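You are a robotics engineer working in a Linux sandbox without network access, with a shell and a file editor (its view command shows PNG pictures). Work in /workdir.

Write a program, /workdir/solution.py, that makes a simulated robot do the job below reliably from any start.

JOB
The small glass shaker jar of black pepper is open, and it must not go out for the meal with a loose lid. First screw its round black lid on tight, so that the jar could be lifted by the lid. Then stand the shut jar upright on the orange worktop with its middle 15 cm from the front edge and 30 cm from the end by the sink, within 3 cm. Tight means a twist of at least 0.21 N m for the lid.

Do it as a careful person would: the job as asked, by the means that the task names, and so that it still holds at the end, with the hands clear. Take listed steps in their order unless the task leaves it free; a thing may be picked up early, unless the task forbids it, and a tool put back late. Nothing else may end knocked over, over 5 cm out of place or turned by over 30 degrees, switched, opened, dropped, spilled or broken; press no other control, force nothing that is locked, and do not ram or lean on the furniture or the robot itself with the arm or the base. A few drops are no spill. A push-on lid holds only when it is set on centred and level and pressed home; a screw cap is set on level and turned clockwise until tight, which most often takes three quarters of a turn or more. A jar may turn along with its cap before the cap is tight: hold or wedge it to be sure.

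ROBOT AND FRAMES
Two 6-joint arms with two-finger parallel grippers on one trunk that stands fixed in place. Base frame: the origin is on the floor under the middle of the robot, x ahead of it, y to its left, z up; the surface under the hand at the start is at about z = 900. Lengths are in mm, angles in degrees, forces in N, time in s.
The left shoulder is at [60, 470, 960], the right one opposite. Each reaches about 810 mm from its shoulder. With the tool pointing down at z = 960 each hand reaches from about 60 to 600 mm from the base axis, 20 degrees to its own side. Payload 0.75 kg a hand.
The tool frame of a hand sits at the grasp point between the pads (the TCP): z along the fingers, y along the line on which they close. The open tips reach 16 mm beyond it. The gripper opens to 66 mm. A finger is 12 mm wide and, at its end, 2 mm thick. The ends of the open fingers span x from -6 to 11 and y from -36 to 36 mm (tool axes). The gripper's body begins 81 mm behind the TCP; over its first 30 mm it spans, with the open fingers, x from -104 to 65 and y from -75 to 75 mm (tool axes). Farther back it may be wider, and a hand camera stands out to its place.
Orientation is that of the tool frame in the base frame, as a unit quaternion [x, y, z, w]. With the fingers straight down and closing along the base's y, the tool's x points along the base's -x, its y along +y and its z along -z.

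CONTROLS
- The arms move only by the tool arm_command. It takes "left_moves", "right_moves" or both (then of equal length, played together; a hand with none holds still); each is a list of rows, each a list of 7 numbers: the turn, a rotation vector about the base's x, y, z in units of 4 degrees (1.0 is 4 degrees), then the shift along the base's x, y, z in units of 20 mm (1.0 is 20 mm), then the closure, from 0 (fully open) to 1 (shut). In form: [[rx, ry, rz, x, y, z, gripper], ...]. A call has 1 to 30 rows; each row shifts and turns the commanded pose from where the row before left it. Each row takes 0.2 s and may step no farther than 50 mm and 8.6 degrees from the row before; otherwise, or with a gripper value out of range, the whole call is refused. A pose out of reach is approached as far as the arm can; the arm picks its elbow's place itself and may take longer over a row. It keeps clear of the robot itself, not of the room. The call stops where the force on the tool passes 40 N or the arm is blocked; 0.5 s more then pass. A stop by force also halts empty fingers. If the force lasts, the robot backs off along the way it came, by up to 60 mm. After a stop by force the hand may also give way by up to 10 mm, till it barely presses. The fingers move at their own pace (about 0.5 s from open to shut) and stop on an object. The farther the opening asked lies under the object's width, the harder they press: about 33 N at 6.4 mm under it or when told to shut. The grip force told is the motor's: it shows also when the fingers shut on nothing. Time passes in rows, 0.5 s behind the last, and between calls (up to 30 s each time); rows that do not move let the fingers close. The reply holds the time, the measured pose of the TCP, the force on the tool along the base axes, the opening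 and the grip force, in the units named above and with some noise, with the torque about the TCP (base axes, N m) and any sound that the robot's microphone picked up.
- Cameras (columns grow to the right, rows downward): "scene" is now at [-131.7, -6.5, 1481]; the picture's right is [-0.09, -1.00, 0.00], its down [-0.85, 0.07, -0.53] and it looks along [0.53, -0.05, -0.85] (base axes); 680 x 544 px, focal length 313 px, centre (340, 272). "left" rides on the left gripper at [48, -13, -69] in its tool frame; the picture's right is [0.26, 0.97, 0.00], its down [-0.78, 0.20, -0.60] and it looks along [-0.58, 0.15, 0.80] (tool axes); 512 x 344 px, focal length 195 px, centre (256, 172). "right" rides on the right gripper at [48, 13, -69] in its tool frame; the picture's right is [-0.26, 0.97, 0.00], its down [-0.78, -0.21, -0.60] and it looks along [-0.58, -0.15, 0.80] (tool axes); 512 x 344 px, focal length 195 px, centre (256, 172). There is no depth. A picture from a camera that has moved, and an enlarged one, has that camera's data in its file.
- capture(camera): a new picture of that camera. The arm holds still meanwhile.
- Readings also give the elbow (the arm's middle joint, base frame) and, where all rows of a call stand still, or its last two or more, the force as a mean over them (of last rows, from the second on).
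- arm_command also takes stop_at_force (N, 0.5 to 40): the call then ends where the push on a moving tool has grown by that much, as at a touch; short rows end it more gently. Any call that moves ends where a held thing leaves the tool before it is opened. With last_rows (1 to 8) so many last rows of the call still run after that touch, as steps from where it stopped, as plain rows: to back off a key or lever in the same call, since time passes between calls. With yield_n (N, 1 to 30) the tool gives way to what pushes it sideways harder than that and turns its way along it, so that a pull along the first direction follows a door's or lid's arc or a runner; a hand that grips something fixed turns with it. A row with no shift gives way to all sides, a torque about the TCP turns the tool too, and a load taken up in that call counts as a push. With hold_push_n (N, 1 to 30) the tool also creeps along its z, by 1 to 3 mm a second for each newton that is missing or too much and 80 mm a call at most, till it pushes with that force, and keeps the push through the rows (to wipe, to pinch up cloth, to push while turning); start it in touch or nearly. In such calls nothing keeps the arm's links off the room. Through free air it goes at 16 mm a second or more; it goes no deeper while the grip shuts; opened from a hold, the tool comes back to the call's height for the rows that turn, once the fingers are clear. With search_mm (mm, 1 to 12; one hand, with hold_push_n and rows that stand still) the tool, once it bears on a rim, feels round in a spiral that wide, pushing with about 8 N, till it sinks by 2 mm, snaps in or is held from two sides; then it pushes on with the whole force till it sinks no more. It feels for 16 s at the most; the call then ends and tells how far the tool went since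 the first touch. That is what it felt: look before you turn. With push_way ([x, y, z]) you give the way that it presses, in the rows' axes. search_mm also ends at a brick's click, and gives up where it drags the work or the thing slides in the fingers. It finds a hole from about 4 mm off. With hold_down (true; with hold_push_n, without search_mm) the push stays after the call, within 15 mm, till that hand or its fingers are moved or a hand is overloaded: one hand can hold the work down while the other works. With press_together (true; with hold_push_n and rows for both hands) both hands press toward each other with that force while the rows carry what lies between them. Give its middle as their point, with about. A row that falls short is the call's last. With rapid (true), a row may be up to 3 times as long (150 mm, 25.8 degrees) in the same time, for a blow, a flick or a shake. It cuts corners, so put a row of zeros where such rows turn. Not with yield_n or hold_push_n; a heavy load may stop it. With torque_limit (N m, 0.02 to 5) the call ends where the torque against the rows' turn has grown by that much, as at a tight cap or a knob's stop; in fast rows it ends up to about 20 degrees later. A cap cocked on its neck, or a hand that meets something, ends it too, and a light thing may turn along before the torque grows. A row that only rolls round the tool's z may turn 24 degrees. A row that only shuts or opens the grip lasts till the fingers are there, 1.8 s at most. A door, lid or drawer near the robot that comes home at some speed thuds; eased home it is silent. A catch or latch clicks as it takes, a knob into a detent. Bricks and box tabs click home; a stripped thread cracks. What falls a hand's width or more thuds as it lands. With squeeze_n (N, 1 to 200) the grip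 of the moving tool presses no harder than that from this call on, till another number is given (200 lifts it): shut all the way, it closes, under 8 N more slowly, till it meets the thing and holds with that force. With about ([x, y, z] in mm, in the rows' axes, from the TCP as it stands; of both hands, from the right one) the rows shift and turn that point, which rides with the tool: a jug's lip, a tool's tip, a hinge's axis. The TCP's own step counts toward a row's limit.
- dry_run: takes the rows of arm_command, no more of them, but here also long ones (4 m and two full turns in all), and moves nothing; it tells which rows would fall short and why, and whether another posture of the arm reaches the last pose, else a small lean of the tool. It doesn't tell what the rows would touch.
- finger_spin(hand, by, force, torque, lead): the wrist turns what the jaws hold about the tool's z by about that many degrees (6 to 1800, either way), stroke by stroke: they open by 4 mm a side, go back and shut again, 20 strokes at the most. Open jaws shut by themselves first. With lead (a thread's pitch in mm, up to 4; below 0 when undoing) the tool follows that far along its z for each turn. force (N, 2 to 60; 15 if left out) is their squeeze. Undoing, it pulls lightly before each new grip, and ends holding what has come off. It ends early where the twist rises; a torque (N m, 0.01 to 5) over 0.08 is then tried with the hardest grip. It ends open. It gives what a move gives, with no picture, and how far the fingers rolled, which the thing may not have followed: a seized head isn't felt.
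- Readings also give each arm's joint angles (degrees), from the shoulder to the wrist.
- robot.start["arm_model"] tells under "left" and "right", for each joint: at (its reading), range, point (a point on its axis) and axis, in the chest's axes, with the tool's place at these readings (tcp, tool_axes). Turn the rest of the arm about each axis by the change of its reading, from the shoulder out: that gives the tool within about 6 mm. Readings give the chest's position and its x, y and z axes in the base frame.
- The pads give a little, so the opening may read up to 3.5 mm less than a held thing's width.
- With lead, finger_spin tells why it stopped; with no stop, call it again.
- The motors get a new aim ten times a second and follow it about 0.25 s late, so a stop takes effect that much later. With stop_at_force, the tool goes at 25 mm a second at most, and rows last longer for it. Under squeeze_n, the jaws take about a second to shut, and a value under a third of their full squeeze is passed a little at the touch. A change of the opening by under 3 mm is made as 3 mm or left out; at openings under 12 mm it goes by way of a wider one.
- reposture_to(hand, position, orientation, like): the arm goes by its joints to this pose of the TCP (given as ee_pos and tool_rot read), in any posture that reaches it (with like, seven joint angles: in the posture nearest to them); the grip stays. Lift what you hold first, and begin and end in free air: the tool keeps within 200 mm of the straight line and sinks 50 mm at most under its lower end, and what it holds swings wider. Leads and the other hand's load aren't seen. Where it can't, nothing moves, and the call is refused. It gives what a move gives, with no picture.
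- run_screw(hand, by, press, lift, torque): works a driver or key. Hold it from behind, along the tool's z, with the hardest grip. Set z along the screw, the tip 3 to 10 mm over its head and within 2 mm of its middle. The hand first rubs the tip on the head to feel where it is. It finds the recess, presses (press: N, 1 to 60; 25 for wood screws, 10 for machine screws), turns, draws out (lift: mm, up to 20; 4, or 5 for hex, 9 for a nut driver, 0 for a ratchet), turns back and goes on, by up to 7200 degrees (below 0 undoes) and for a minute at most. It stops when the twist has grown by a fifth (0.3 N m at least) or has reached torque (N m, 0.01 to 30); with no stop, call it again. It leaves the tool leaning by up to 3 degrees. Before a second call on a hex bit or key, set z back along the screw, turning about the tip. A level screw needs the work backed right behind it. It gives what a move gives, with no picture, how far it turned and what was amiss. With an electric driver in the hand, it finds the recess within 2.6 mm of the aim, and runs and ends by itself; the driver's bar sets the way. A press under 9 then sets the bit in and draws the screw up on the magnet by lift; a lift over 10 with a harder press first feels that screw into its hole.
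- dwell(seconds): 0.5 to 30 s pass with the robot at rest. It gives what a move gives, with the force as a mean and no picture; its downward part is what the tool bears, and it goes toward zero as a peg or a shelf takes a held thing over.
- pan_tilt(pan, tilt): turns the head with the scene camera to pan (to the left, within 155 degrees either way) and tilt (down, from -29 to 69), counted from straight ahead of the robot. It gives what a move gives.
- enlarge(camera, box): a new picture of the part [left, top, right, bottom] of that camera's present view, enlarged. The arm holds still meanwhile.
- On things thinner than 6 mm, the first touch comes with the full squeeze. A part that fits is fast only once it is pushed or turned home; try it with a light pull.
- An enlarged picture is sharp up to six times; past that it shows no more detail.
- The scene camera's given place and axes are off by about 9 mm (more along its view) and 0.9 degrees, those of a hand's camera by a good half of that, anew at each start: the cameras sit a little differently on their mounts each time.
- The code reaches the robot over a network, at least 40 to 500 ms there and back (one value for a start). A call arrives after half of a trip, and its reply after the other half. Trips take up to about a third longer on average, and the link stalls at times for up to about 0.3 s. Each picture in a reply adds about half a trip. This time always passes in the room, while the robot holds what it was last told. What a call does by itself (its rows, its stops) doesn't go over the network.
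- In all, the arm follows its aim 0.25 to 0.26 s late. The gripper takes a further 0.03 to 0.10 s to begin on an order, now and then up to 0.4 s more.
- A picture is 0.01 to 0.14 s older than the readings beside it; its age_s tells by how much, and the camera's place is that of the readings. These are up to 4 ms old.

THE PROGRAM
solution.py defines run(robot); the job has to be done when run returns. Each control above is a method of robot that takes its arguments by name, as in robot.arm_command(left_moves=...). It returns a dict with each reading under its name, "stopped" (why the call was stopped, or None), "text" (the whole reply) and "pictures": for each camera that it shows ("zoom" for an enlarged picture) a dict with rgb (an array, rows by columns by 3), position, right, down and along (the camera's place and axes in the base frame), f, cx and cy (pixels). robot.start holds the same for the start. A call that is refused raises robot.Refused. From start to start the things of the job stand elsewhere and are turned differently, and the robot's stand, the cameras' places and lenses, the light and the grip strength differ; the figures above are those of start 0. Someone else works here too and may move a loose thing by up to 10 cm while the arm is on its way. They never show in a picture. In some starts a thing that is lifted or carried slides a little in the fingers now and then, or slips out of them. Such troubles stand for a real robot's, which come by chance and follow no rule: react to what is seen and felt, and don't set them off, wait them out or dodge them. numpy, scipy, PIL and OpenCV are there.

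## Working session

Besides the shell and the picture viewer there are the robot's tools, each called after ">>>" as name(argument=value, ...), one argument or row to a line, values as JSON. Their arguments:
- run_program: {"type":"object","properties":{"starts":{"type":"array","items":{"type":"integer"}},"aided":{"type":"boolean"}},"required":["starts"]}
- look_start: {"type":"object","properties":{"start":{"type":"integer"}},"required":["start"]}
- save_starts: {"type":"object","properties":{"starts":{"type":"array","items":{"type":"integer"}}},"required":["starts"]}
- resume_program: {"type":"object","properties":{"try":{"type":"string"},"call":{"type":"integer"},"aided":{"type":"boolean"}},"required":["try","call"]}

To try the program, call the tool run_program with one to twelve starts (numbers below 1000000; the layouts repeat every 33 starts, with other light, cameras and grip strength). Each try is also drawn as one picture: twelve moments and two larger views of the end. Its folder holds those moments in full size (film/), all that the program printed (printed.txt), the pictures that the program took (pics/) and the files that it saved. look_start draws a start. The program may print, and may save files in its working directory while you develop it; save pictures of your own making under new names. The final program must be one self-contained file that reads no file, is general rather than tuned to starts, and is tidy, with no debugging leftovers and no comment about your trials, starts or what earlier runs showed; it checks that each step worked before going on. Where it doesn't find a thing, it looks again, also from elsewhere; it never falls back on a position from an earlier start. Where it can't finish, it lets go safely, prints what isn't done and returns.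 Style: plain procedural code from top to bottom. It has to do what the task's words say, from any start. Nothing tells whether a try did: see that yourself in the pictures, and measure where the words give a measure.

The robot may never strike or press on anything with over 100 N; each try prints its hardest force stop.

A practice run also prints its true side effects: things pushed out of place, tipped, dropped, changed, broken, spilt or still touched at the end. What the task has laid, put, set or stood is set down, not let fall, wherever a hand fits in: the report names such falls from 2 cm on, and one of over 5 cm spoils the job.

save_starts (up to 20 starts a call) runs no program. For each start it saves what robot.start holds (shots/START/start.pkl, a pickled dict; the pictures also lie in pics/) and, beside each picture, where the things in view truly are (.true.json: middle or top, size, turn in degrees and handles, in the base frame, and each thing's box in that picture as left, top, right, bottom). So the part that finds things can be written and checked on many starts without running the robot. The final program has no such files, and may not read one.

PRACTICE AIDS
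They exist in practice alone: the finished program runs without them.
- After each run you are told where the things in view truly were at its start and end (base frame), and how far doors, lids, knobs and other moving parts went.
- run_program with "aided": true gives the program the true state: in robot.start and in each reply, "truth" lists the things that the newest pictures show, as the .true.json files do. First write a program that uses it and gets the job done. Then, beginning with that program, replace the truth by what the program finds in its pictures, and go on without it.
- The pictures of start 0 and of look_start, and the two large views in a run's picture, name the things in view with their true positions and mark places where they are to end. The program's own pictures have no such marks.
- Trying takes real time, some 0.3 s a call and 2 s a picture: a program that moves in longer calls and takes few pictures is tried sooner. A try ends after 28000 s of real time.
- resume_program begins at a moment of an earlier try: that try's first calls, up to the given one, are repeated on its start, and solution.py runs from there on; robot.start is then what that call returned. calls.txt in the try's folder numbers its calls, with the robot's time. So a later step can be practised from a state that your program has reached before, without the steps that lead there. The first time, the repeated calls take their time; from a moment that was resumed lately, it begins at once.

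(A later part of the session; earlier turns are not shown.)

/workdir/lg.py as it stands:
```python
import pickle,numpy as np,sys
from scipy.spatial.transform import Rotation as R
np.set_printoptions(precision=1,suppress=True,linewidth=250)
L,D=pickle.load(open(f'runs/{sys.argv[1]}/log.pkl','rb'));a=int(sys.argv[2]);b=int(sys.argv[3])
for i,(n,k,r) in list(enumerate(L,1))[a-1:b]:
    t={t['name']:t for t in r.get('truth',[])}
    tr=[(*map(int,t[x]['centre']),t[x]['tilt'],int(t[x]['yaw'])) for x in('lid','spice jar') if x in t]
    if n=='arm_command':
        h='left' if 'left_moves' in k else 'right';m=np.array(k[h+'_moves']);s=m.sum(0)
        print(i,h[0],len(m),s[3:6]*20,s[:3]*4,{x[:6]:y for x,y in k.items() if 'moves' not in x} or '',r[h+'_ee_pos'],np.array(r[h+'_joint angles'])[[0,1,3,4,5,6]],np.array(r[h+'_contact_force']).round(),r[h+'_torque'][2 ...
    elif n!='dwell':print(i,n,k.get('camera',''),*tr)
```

View /workdir/runs/019_start30/film.png

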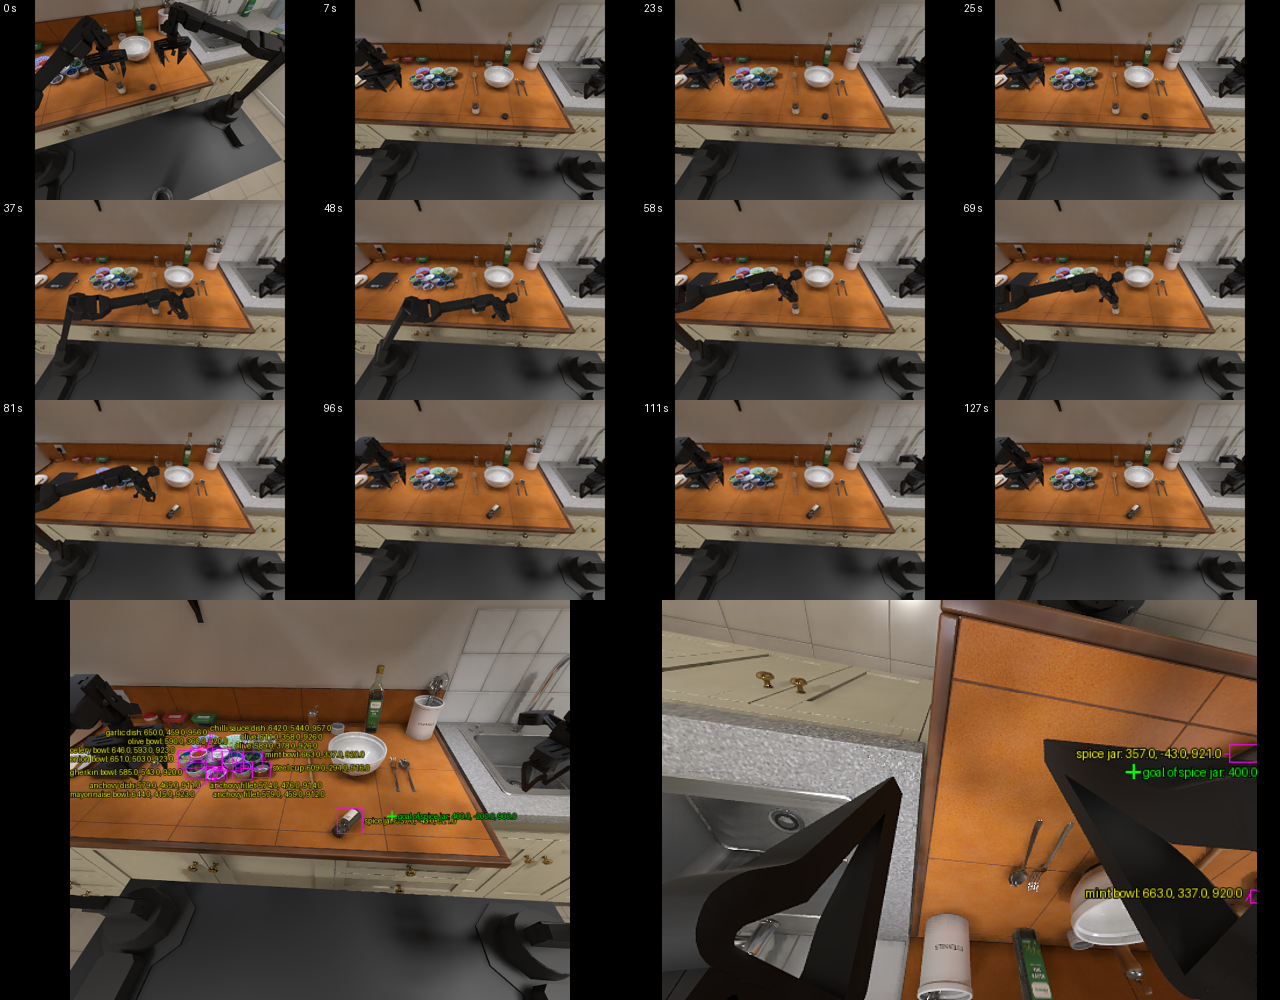

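```bash
cd /workdir; python3 lg.py 019_start30 60 87 | cut -c1-200; sed -n 78,88p runs/019_start30/calls.txt; ls runs/019_start30/film
```

```text
61 capture left (356, 71, 1026, 1, -79) (357, 71, 950, 0, -38)
62 enlarge scene (357, 71, 1026, 1, -79) (357, 71, 950, 0, -38)
63 l 1 [-0.3 -0.  -1.8] [ 0.3  0.2 -0. ]  [352.6, 71.3, 1035.7] [53.4  6.9 91.3  1.1 50.9 -3.9] [-9. 11. -4.] 0.07 37.6 (355, 71, 1025, 1, -79) (357, 71, 950, 0, -38) 
64 l 1 [ 0.3 -0.3 -1.8] [0.1 0.1 0. ]  [353.1, 71.2, 1034.8] [53.4  7.1 91.3  0.9 50.9 -3.9] [-6.  8. -2.] 0.03 37.6 (356, 72, 1024, 0, -79) (357, 71, 950, 0, -38) 
65 l 1 [-0.  -0.3 -1.8] [ 0.2  0.1 -0. ]  [354.1, 70.8, 1032.0] [53.4  7.5 91.2  0.8 50.9 -3.9] [-8. 13. -6.] -0.01 37.6 (357, 71, 1021, 0, -79) (357, 71, 950, 0, -38) 
66 l 1 [-2.  -1.  -1.8] [ 0.3  0.2 -0.3]  [353.5, 69.4, 1030.5] [53.6  7.9 90.8  0.7 51.3 -3.8] [-9. 12. -6.] -0.05 37.6 (356, 70, 1019, 1, -79) (357, 71, 950, 0, -38) 
67 l 1 [-0.2  0.8 -1.8] [0.4 0.3 0. ]  [353.3, 69.0, 1030.3] [53.6  7.9 90.8  0.7 51.3 -3.7] [0. 3. 2.] -0.06 37.6 (356, 69, 1019, 1, -79) (357, 71, 950, 0, -38) 
68 l 1 [ 1.6  2.4 -1.8] [0.4 0.3 0.3]  [351.9, 69.9, 1029.2] [53.6  8.  90.8  0.8 51.8 -3.8] [-6.  5. -1.] 0.04 37.6 (355, 70, 1018, 1, -79) (357, 71, 950, 0, -38) 
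69 l 1 [ 1.   0.4 -1.8] [0.2 0.1 0.1]  [353.2, 70.4, 1027.6] [53.5  8.1 90.8  0.8 51.8 -3.9] [-2.  4.  0.] -0.03 37.6 (356, 71, 1016, 1, -79) (357, 71, 950, 0, -38) 
70 l 1 [ 0.1  0.  -1.8] [0.2 0.2 0. ]  [353.8, 70.8, 1027.1] [53.4  8.2 90.8  0.9 51.8 -3.9] [-2.  1.  3.] -0.03 37.6 (356, 71, 1016, 2, -79) (357, 71, 950, 0, -38) 
71 l 1 [-1.9 -1.5 -1.8] [ 0.2  0.2 -0.3]  [353.2, 71.0, 1023.5] [53.4  8.6 90.8  0.8 52.  -3.8] [-4.  8. -3.] 0.01 37.6 (356, 72, 1012, 2, -79) (357, 71, 950, 0, -38) 
72 l 1 [ 0.8 -1.2  0.8] [-0.4 -0.3 -0. ]  [353.1, 70.6, 1023.2] [53.5  8.6 90.8  0.8 51.9 -3.8] [-0.  2.  3.] -0.01 37.6 (356, 71, 1012, 2, -79) (357, 71, 950, 0, -38) 
73 l 1 [ 0.3 -0.3 -1.8] [0.1 0.1 0. ]  [353.5, 69.9, 1023.1] [53.5  8.6 90.8  0.8 51.8 -3.8] [-1.  0.  4.] 0.0 37.6 (356, 71, 1012, 2, -79) (357, 71, 950, 0, -38) 
74 l 1 [-0.6  1.  -2.3] [0.5 0.4 0. ]  [353.1, 69.6, 1021.1] [53.5  8.9 90.8  1.1 51.7 -3.9] [-3.  3.  3.] 0.04 37.6 (356, 70, 1010, 2, -79) (357, 71, 950, 0, -38) 
75 l 1 [ 2.   1.7 -0.1] [0.  0.  0.3]  [355.0, 71.3, 1020.4] [53.3  9.  90.8  0.7 51.8 -3.7] [-4.  7. -3.] -0.01 37.6 (358, 72, 1009, 2, -78) (357, 71, 950, 0, -38) 
76 l 1 [-2.7 -2.1  0. ] [-0.  -0.  -0.4]  [353.6, 69.9, 1019.2] [53.4  9.1 90.8  0.9 51.9 -3.8] [-5.  9. -2.] -0.02 37.6 (356, 71, 1008, 3, -79) (357, 71, 950, 0, -38) 
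77 l 1 [ 0.   0.2 -1.8] [0.2 0.2 0. ]  [353.3, 69.7, 1019.0] [53.5  9.1 90.8  0.7 51.9 -3.6] [0. 2. 3.] 0.02 37.6 (356, 71, 1008, 3, -79) (357, 71, 950, 0, -38) 
78 l 1 [ 0.2  0.3 -1.8] [0.2 0.2 0. ]  [352.6, 70.8, 1015.5] [53.5  9.4 90.8  0.7 52.3 -3.6] [-6. 10. -4.] 0.03 37.6 (355, 71, 1004, 3, -79) (356, 71, 950, 1, -38) 
79 l 1 [ 1.4 -1.4 -1.3] [-0.2 -0.2  0. ]  [353.1, 70.1, 1013.5] [53.5  9.7 90.8  0.7 52.2 -3.6] [-6.  9. -1.] 0.02 37.6 (356, 71, 1002, 3, -79) (357, 71, 950, 1, -38) 
80 l 1 [ 0.5 -0.2 -1.8] [0.1 0.1 0. ]  [353.8, 69.2, 1013.2] [53.5  9.8 90.8  0.7 51.9 -3.6] [-3.  5.  2.] -0.02 37.6 (356, 70, 1002, 3, -79) (357, 71, 950, 0, -38) 
81 l 1 [-0.6  1.2 -2.3] [0.5 0.4 0. ]  [354.4, 69.2, 1011.8] [53.5 10.  90.8  0.6 51.9 -3.6] [-4.  7. -2.] -0.03 37.6 (357, 70, 1000, 3, -79) (357, 71, 950, 0, -38) 
82 l 3 [0. 0. 0.] [0. 0. 0.] {'squeez': 200} [353.9, 68.5, 1011.0] [53.6 10.1 90.8  0.8 51.8 -3.5] [ 4. -7.  4.] 0.05 47.5 (336, 11, 921, 90, -126) (376, -18, 921, 90, -126) 
83 l 3 [0. 0. 0.] [0. 0. 0.] {'squeez': 200} [353.6, 68.9, 1011.0] [53.6 10.1 90.8  0.7 52.  -3.5] [-5.  7. -5.] 0.01 65.5 (317, -14, 921, 90, 54) (357, -43, 921, 91, -124) 
84 l 7 [-13.   24.7  64.2] [-1.1 -0.6  0.5]  [344.0, 91.4, 1059.0] [52.8  4.8 88.3  0.9 60.4 -3.8] [-0. -2. -8.] 0.02 65.5 (318, -12, 920, 90, 51) (357, -43, 921, 90, -126) 
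85 l 12 [-17.1 377.8  72.7] [ 6.1 26.7 78.5]  [326.6, 470.7, 1150.1] [  0.5 -17.4  90.8  -0.9 103.2  23.6] [-9. -1. -9.] 0.0 65.5 (357, -43, 921, 90, -126) 
86 capture scene (357, -43, 921, 90, -126)
87 l 9 [  74.6 -237.7  -79.7] [  2.4   3.2 -61. ]  [402.0, 236.2, 1069.4] [35.  11.3 73.7 -1.4 95.5 -2. ] [-12.   9.  -7.] 0.05 65.5 (318, -12, 920, 90, 51) (357, -43, 921, 90, -126) 
78 73.1 s arm_command
79 73.9 s arm_command
80 74.7 s arm_command
81 75.4 s arm_command
82 77.2 s arm_command
83 79.4 s arm_command
84 81.4 s arm_command
85 84.4 s arm_command
86 84.4 s capture
87 86.9 s arm_command
88 88.0 s dwell
00_0s.png
01_7s.png
02_23s.png
03_25s.png
04_37s.png
05_48s.png
06_58s.png
07_69s.png
08_81s.png
09_96s.png
10_111s.png
11_127s.png
```

```bash
cd /workdir; sed -n '/set_lid_on/,$p' runs/019_start21/notes.txt | grep -v "bare_share\|set_grip\|>> find"| cut -c1-200; sed -n '/lower_lid/,$p' runs/019_start0/notes.txt | grep -v "bare_share\|set_grip\|>> find"| cut -c1-200
```

```text
49 >> set_lid_on  [346.5 163.8 900. ] 90
53    take_fix  left -> view302 ([ 364.   146.1 1057. ] R[ -0.4  -0.1 -57.3] [-0.6  0.4  0. ] [ 0.  -0.1  0.1])
54    fit_round [view302 view0] JAR [346.5 163.8 900. ] (4 0 0 0) -> ([346.5 163.9 900.    0.    0.    1. ] 0.66) [-0.  0.  0.] 1.000 [(365, 141, 1044, 0, -67), (349, 158, 950, 0, 63)]
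54    fit_round [view302 view0] LID [ 362.9  147.  1035.3] (3 4 4 0) [-0.1  0.4] -> ([ 363.1  147.  1034.9   -0.5    0.8    1. ] 0.72) [ 0.2 -0.1 -0.4] 1.000 [(365, 141, 1044, 0, -67), (349, 158, 950,
54    check_hold  left LID [view302 view0] R[  0.   -0.  -57.3] -> R[  0.   -0.  -57.3] 
60    take_fix  left -> view274 ([ 346.8  162.9 1036.3] R[ -0.    0.  -57.3] [ 0.2 -0.4  0.3] [-0.  0.  0.])
61    fit_round [view274 view0] JAR [346.5 163.9 900. ] (4 0 0 0) -> ([347.1 163.9 900.    0.    0.    1. ] 0.48) [0.6 0.  0. ] 1.000 [(348, 158, 1024, 0, -67), (349, 158, 950, 0, 63)]
61    fit_round [view274 view0] LID [ 346.1  163.8 1014.2] (3 4 4 0) [0. 0.] -> ([ 346.1  163.8 1014.2   -0.1    1.3    1. ] 0.66) [ 0. -0. -0.] 1.000 [(348, 158, 1024, 0, -67), (349, 158, 950, 0, 63)
61    check_hold  left LID [view274 view0] R[  0.   -0.  -57.3] -> R[  0.   -0.  -57.3] 
76    lower_lid  [ 346.5  163.9 1000. ] -> None [ -0.3   0.2 -10.8]
80    set_lid_on  [346.5 163.8 900. ] 90 -> None 
82    fit_round [view0] JAR [353.1 166.1 900. ] (5 0 0 0.00) -> ([354.5 166.  900.    0.    0.    1. ] 0.50) [ 1.4 -0.1  0. ] 1.000 [(349, 158, 997, 0, -67), (349, 158, 950, 0, 63)]
82    fit_round [view0] SHUT [353.1 166.1 900. ] (5 0 0 0.00) -> ([347.1 164.1 900.    0.    0.    1. ] 0.68) [-6. -2.  0.] 1.000 [(349, 158, 997, 0, -67), (349, 158, 950, 0, 63)]
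82    find  jar [JAR SHUT] 0.45 -> [347.1 164.1 900.    0.    0.    1. ] 
83    fit_round [view0] LID [347.1 164.1 991. ] (0.70 6 6 0) -> ([346.7 164.2 988.3  -0.2   0.4   1. ] 0.76) [-0.4  0.  -2.7] 1.000 [(349, 158, 997, 0, -67), (349, 158, 950, 0, 63)]
83    lid_sits [view0] [347.1 164.1 900. ] -> True 
83 >> bring_jar  [347.1 164.1 900. ]
83    bring_jar  [347.1 164.1 900. ] -> [347.1 164.1 900. ] 
83 >> hold_jar  [347.1 164.1 900. ]
86    take_fix  right -> view515 ([ 376.8 -115.3 1066.8] R[ -0.1  -0.1 -57.3] [-0.7  7.  -0.4] [ 0.3  0.6 -1. ])
89    take_fix  right -> view277 ([ 349.5   14.9 1070.2] R[ -4.1  40.2 -40.6] [ 0.1  0.8 -0.4] [-0.  -0.1 -0. ])
90    fit_round [view0] SHUT [347.1 164.1 900. ] (4 0 0 0) -> ([347.1 164.1 900.    0.    0.    1. ] 0.67) [-0. -0.  0.] 1.000 [(349, 158, 997, 0, -67), (349, 158, 950, 0, 63)]
93    take_fix  right -> view86 ([ 352.3   63.7 1009.6] R[-0.4 56.9 -7. ] [0.7 0.8 0. ] [ 0.2  0.2 -0.2])
94    fit_round [view0] SHUT [347.1 164.1 900. ] (4 0 0 0) -> ([347.1 164.1 900.    0.    0.    1. ] 0.69) [-0.  0.  0.] 1.000 [(349, 158, 997, 0, -67), (349, 158, 950, 0, 63)]
98    take_fix  right -> view47 ([348.3 109.6 975.7] R[-0.6 56.9 -6.7] [0.4 0.6 0.8] [ 0.1 -0.1 -0. ])
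99    fit_round [view0] SHUT [347.1 164.1 900. ] (4 0 0 0) -> ([347.1 164.1 900.    0.    0.    1. ] 0.69) [0. 0. 0.] 1.000 [(349, 158, 997, 0, -67), (349, 158, 950, 0, 63)]
102    hold_jar  [347.1 164.1 900. ] -> None 
102 >> screw_lid 
105    take_fix  left -> view156 ([ 347.3  162.1 1068.8] R[  2.6   0.1 -57.2] [ 0.4 -0.6  0.2] [-0.   0.  -0.1])
106    fit_round [view156 view0] LID [346.7 164.1 989. ] (3 2 0 0) -> ([346.6 165.1 988.2   0.    0.    1. ] 0.56) [-0.1  1.  -0.8] 1.000 [(349, 159, 998, 0, -67), (349, 159, 950, 0, 63)]
122    turn_lid  [0.06 0.06 0.04 0.05 0.06 0.04 0.07 0.07 0.06 0.02 0.05 0.04] -> False 
129    take_fix  left -> view143 ([ 346.1  168.8 1075. ] R[ -1.1   1.4 -57.3] [-0.1  0.3 -0.5] [ 0.1 -0.   0.1])
130    fit_round [view143 view0] LID [346.1 165.9 989. ] (3 2 0 0) -> ([346.  166.  986.3   0.    0.    1. ] 0.57) [-0.   0.1 -2.7] 1.000 [(348, 160, 996, 0, 113), (348, 160, 950, 0, 62)]
146    turn_lid  [0.06 0.06 0.04 0.05 0.06 0.04 0.07 0.07 0.06 0.02 0.05 0.04 0.05 0.07 0.06 0.06 0.25 0.35 0.37 0.44 0.40 0.40 0.59 0.74] -> True 
151    screw_lid  -> None 
151 >> carry_jar  right [400.1  16.6 900. ] R[ 9.8 56.  -7. ]
154    take_fix  right -> None ([345.8 164.1 966. ] R[-0.8 56.6 -8.6] [ 2.  -0.8  0.5] [-0.1 -0.1 -0.2])
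158    take_fix  right -> view52 ([366.2 113.9 986. ] R[ 2.9 56.8 -6.9] [ 0.1 -0.7  0.3] [-0.1 -0.1 -0.1])
161    take_fix  right -> view65 ([380.7  64.4 989.2] R[ 6.2 56.6 -6.2] [-0.2 -0.7  0.4] [ 0.1  0.1 -0.1])
164    take_fix  right -> view39 ([397.   15.3 989.6] R[10.  56.1 -6.2] [-0.9 -0.8  0.8] [-0.1 -0.  -0.1])
165    fit_round [view0] SHUT [397.5  18.2 924.5] (3 4 4 0) [ 0.8 -0.1] -> ([396.9  15.2 923.8  -2.7  -0.    1. ] 0.12) [-0.6 -3.  -0.7] 1.000 [(401, 15, 995, 2, 5), (402, 16, 951, 2, 44)]
165 n
    carry_jar(rig,'right',rig.goal,attitude('right',rig.goal,SIDE_PITCH,SIDE_SWING))
    ~~~~~~~~~^^^^^^^^^^^^^^^^^^^^^^^^^^^^^^^^^^^^^^^^^^^^^^^^^^^^^^^^^^^^^^^^^^^^^^^
  File "solution.py", line 942, in f
    r=g(*a,**k);x=''
  File "solution.py", line 725, in carry_jar
    axes = check_hold(rig, hand, SHUT, [scene_view(rig, target + 60 * UP)], axes)
  File "solution.py", line 942, in f
    r=g(*a,**k);x=''
  File "solution.py", line 677, in check_hold
    raise Trouble(f"what the {hand} hand holds has slid out of place")
<run_path>.Trouble: what the right hand holds has slid out of place
75    lower_lid  [ 428.   222.2 1000. ] -> None [-0.1 -0.  -8.7]
79    set_lid_on  [427.9 222.  900. ] 70 -> None 
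81    fit_round [view0] JAR [436.7 224.3 900. ] (5 0 0 0.00) -> ([437.2 225.4 900.    0.    0.    1. ] 0.54) [0.5 1.1 0. ] 1.000 [(427, 232, 997, 0, -84), (427, 232, 950, 0, 19)]
81    fit_round [view0] SHUT [436.7 224.3 900. ] (5 0 0 0.00) -> ([428.6 222.3 900.    0.    0.    1. ] 0.83) [-8.1 -2.   0. ] 1.000 [(427, 232, 997, 0, -84), (427, 232, 950, 0, 19)]
81    find  jar [JAR SHUT] 0.45 -> [428.6 222.3 900.    0.    0.    1. ] 
82    fit_round [view0] LID [428.6 222.3 991. ] (0.70 6 6 0) -> ([428.4 222.4 988.2  -0.4   0.7   1. ] 0.78) [-0.2  0.  -2.8] 1.000 [(427, 232, 997, 0, -84), (427, 232, 950, 0, 19)]
82    lid_sits [view0] [428.6 222.3 900. ] -> True 
82 >> bring_jar  [428.6 222.3 900. ]
85    take_fix  left -> view598 ([ 420.   224.  1075.9] R[ -0.5  -0.5 -57.3] [ 1.4 -1.6  0.5] [-0.1  0.1 -0.2])
86    fit_round [view598 view0] SHUT [428.6 222.3 900. ] (4 0 0 0) -> ([428.2 222.2 900.    0.    0.    1. ] 0.84) [-0.5 -0.1  0. ] 1.000 [(427, 232, 997, 0, -84), (427, 232, 950, 0, 19)]
92 >> carry_jar  left [403.1 171.3 900. ] R[  0.   -0.  -57.3]
95    take_fix  left -> view288 ([430.9 221.4 990.8] R[  0.1  -0.2 -57.3] [ 0.2 -0.4  0.9] [-0.2 -0.   0. ])
98    take_fix  left -> view311 ([404.8 173.7 991.9] R[  1.    0.1 -57.3] [-0.2 -0.3 -0. ] [ 0.1 -0.1  0.1])
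99    fit_round [view0] SHUT [406.1 173.9 920.8] (3 4 4 0) [ 0.1 -1. ] -> ([406.1 172.6 918.1   0.2   2.5   1. ] 0.28) [ 0.  -1.3 -2.7] 1.000 [(406, 181, 998, 1, -98), (406, 182, 950, 1, 6)]
99 solution.py", line 842, in bring_jar
    carry_jar(rig, "left", target, attitude("left", target, pitch))
    ~~~~~~~~~^^^^^^^^^^^^^^^^^^^^^^^^^^^^^^^^^^^^^^^^^^^^^^^^^^^^^^
  File "solution.py", line 942, in f
    r=g(*a,**k);x=''
  File "solution.py", line 725, in carry_jar
    axes = check_hold(rig, hand, SHUT, [scene_view(rig, target + 60 * UP)], axes)
  File "solution.py", line 942, in f
    r=g(*a,**k);x=''
  File "solution.py", line 677, in check_hold
    raise Trouble(f"what the {hand} hand holds has slid out of place")
<run_path>.Trouble: what the left hand holds has slid out of place
```

```bash
cd /workdir && ls && cat mk.sh && cat src/a_head.py src/b_geom.py src/c_map.py
```

```text
base.py
core.py
e2.py
e3.py
e4.py
e5.py
e6.py
e7.py
e8.py
kin.py
lg.py
lib.py
mk.sh
mont.py
ov.py
pics
prep.py
reg.py
runs
shots
solution.py
src
start0
t1.py
t10.py
t11.py
t12.py
t13.py
t14.py
t2.py
t3.py
t4.py
t5.py
t6.py
t7.py
t8.py
t9.py
v
cat src/[a-h]_*.py > core.py
cat core.py src/dev.py "$@" > solution.py
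"""Screws the lid on the pepper jar, then stands the jar at its place on the worktop.

The right hand holds the jar from the side and the left hand turns the lid from above.
The motors' readings are too coarse for a thread, so all is measured in one frame, that of
the scene camera: it maps the worktop's speckle, and each hand finds its true pose by
matching what its own camera sees to that map. Lengths are in mm, angles in degrees.
"""
from types import SimpleNamespace

import cv2
import numpy as np
from scipy.ndimage import map_coordinates
from scipy.optimize import least_squares
from scipy.spatial.transform import Rotation

TOP = 900.0
UP = np.array([0.0, 0.0, 1.0])
HANDS = ("left", "right")
SHOULDER = {"left": np.array([60.0, 470.0, 960.0]), "right": np.array([60.0, -470.0, 960.0])}
WRIST_REACH = 598.0
WRIST_TO_TCP = 200.0
JOINT_PLAY = np.array([0.2, 0.6, 0.0, 0.4, 0.2, 0.25, 0.2])
OPEN = 66.0
CLEAR = TOP + 170
PITCHES = (90, 80, 70, 60, 50, 40)
SIDE_PITCH, SIDE_SWING = 7, 25
LOOKOUTS = {"left": [(380, 230), (440, 380), (380, 100)], "right": [(380, -120), (440, -20), (440, -220)]}

GOAL = np.array([150.0, 300.0])
TIGHT = 0.21

# Round things, as convex parts made of rings (radius, height over the foot).
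LID = [[(19.25, 0.0), (19.05, 16.3), (18.05, 17.75)]]
JAR = [[(19.5, 0.0), (21.5, 3.0), (21.5, 74.0)], [(16.5, 84.0), (17.5, 90.0), (17.5, 96.0), (16.5, 100.0)]]
MOUTH, SEAT, WAIST = 100.0, 89.0, 66.0
SHUT = [JAR[0], [(radius, height + SEAT - 1) for radius, height in LID[0]]]

# The outline of an open fingertip as the hand camera sees it, in tool axes.
FINGERTIP = np.array([[13.3, 40.9, -4.7], [8.9, 33.0, 15.3], [-0.7, 32.5, 14.2], [-7.5, 34.3, -5.8]])
PAD = np.array([1.0, 0.0, 8.0])
GRIPPER = np.array([(x, side * y, z) for side in (-1, 1) for x, y, z in (
    (0, 38, 10), (18, 62, -35), (-18, 62, -35), (25, 75, -75), (-25, 75, -75), (25, 30, -75), (-25, 30, -75),
    (66, 25, -70), (50, 15, -55), (-65, 20, -95), (-104, 25, -95))])

TRIM = np.array([21.0, 14.0])
MAP_X = np.arange(180.0, 800.0)
MAP_Y = np.arange(-600.0, 700.0)


class Trouble(Exception):
    """A step has not worked."""


# ---------------------------------------------------------------- geometry

def unit(v):
    return v / np.linalg.norm(v, axis=-1, keepdims=True)


def flat(v):
    return np.asarray(v, float) * [1, 1, 0]


def span(v):
    return float(np.linalg.norm(v))


def turn(vector):
    """The rotation matrix of a rotation vector."""
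    return cv2.Rodrigues(np.radians(np.asarray(vector, float)))[0]


def turn_between(old, new):
    return Rotation.from_matrix(new @ old.T).as_rotvec(degrees=True)


def camera_of(picture):
    """A picture with its camera; the columns of axes are right, down and along."""
    axes = np.array([picture["right"], picture["down"], picture["along"]], float).T
    return dict(rgb=picture["rgb"], place=np.array(picture["position"], float), f=picture["f"],
                axes=Rotation.from_matrix(axes).as_matrix(), centre=np.array([picture["cx"], picture["cy"]]))


def nudged(camera, step):
    """The camera shifted by step[:3] and turned by step[3:]."""
    return dict(camera, place=camera["place"] + step[:3], axes=turn(step[3:]) @ camera["axes"])


def project(camera, points):
    local = (points - camera["place"]) @ camera["axes"]
    return camera["centre"] + camera["f"] * local[..., :2] / np.maximum(local[..., 2:], 1.0)


def sample(image, pixels):
    return map_coordinates(image, [pixels[..., 1] - 0.5, pixels[..., 0] - 0.5], order=1, mode="nearest")


def find_edges(image, pixels, normals, reach, least):
    """The strongest rise of the image along each normal, and whether it is a clear one."""
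    offsets = np.linspace(-reach, reach, 33)
    lines = pixels[:, None] + offsets[:, None] * normals[:, None]
    rise = sample(image, lines + normals[:, None]) - sample(image, lines - normals[:, None])
    peak = offsets[(rise * (1 - 0.4 * (offsets / reach) ** 2)).argmax(1)]
    near = np.where(abs(offsets - peak[:, None]) < 2.1, rise, 0)
    weight = np.maximum(near - 0.5 * near.max(1, keepdims=True), 1e-9)
    found = pixels + (weight @ offsets / weight.sum(1))[:, None] * normals
    return found, (near.max(1) > least) & (abs(peak) < reach)


# ---------------------------------------------------------------- the worktop as a map

def orange(rgb):
    """How surely each pixel shows the worktop's colour, from 0 to 1."""
    red, green, blue = np.moveaxis(cv2.GaussianBlur(rgb.astype(np.float32), (0, 0), 0.7) + 4, -1, 0)
    return np.clip(np.minimum((red / blue - 1.7) / 0.6, (red / green - 1.2) / 0.2), 0, 1)


def from_above(camera, image, xs=MAP_X, ys=MAP_Y):
    """The image laid on the worktop, one cell to a millimetre; rows go with x, columns with y."""
    lens = np.array([[camera["f"], 0, camera["centre"][0] - 0.5], [0, camera["f"], camera["centre"][1] - 0.5], [0, 0, 1]])
    warp = lens @ camera["axes"].T @ np.column_stack([[0, 1, 0], [1, 0, 0], [xs[0], ys[0], TOP] - camera["place"]])
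    laid = cv2.warpPerspective(image, warp, (len(ys), len(xs)), flags=cv2.INTER_LINEAR | cv2.WARP_INVERSE_MAP)
    depth = warp[2, 0] * np.arange(len(ys)) + warp[2, 1] * np.arange(len(xs))[:, None] + warp[2, 2]
    return laid * (depth > 10)


def speckle(camera):
    """The worktop's fine pattern from above with even contrast, and where the camera sees it."""
    shade = cv2.GaussianBlur(np.log(camera["rgb"][..., :2].astype(np.float32).sum(-1) + 10), (0, 0), 0.6)
    bare = cv2.erode((orange(camera["rgb"]) > 0.6).astype(np.float32), np.ones((3, 3)))
    seen = (from_above(camera, bare) > 0.999).astype(np.float32)

    def mean(image, width):
        return cv2.GaussianBlur(image * seen, (0, 0), width) / (cv2.GaussianBlur(seen, (0, 0), width) + 1e-6)

    shade = from_above(camera, shade)
    detail = (mean(shade, 0.7) - mean(shade, 4)) * seen
    return detail / np.sqrt(mean(detail ** 2, 4) + 1e-5), seen


def match_patches(pattern, camera, reach, slack):
    """Points of the map and the pixels that show them, as far as they agree on one view."""
    detail, seen = speckle(camera)
    half, rim = 16, 16 + reach
    padded = np.pad(pattern, reach)
    guessed, found = [], []
    for i in range(half, len(MAP_X) - half, 14):
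        for j in range(half, len(MAP_Y) - half, 14):
            cells = np.s_[i - half:i + half, j - half:j + half]
            if not seen[i, j] or seen[cells].mean() < 0.7:
                continue
            window = padded[i - half:i + rim + reach, j - half:j + rim + reach]
            fit = cv2.matchTemplate(window, detail[cells], cv2.TM_CCORR) / (2 * half) ** 2
            a, b = np.unravel_index(fit.argmax(), fit.shape)
            if fit[a, b] < 0.22 or min(a, b) == 0 or max(a, b) == 2 * reach:
                continue
            peak = [0.5 * (p - r) / (p - 2 * q + r - 1e-9) for p, q, r in (fit[a - 1:a + 2, b], fit[a, b - 1:b + 2])]
            guessed.append([MAP_X[i], MAP_Y[j], TOP])
            found.append([MAP_X[i] + a + peak[0] - reach, MAP_Y[j] + b + peak[1] - reach, TOP])
    guessed, found = np.reshape(guessed, (-1, 3)), np.reshape(found, (-1, 3))
    agreed = np.zeros(len(found), bool)
    if len(found) >= 10:
        agreed = cv2.findHomography(guessed[:, :2], found[:, :2], cv2.RANSAC, slack, maxIters=10000)[1].ravel() > 0
    return found[agreed], project(camera, guessed[agreed]), agreed.sum() / max(len(found), 1)


def locate_camera(pattern, camera, rough=False):
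    """The camera at its true pose with the matches that tell it, or None. rough widens the search."""
    guesses = [(0, 0)] + [(rise, yaw) for rise in (0, -15, 15) for yaw in (4, -4, 8, -8, 0) if rough and (rise or yaw)]
    for rise, yaw in guesses:
        step = np.array([0, 0, rise, 0, 0, yaw], float)
        for reach, slack in ((55 if rough else 22, 1.5), (10, 1.2), (3, 0.8)):
            points, pixels, share = match_patches(pattern, nudged(camera, step), reach, slack)
            if len(points) < 12:
                break
            step = least_squares(lambda x: np.append(project(nudged(camera, x), points) - pixels, x * np.repeat([0.01, 0.05], 3)),
                                 step, loss="soft_l1", f_scale=0.3).x
        else:
            if len(points) >= 30 and share > 0.5 and span(step[:3]) < 60 and span(step[3:]) < 14:
                return dict(nudged(camera, step), points=points, pixels=pixels)
    return None


def scene_tilt(scene_place, views):
    """The turn of the scene camera that makes its map flat and square for the located views."""
    def misfit(x):
        errors = [0.05 * x[:2]]
        for view, step in zip(views, x[2:].reshape(-1, 6)):
            rays = (view["points"] - scene_place) @ turn([x[0], x[1], 0]).T
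            points = scene_place + rays * (TOP - scene_place[2]) / rays[:, 2:]
            errors.append((project(nudged(view, step), points) - view["pixels"]).ravel())
        return np.concatenate(errors)

    x = least_squares(misfit, np.zeros(2 + 6 * len(views)), loss="soft_l1", f_scale=0.3, x_scale="jac").x
    return turn([x[0], x[1], 0])
```

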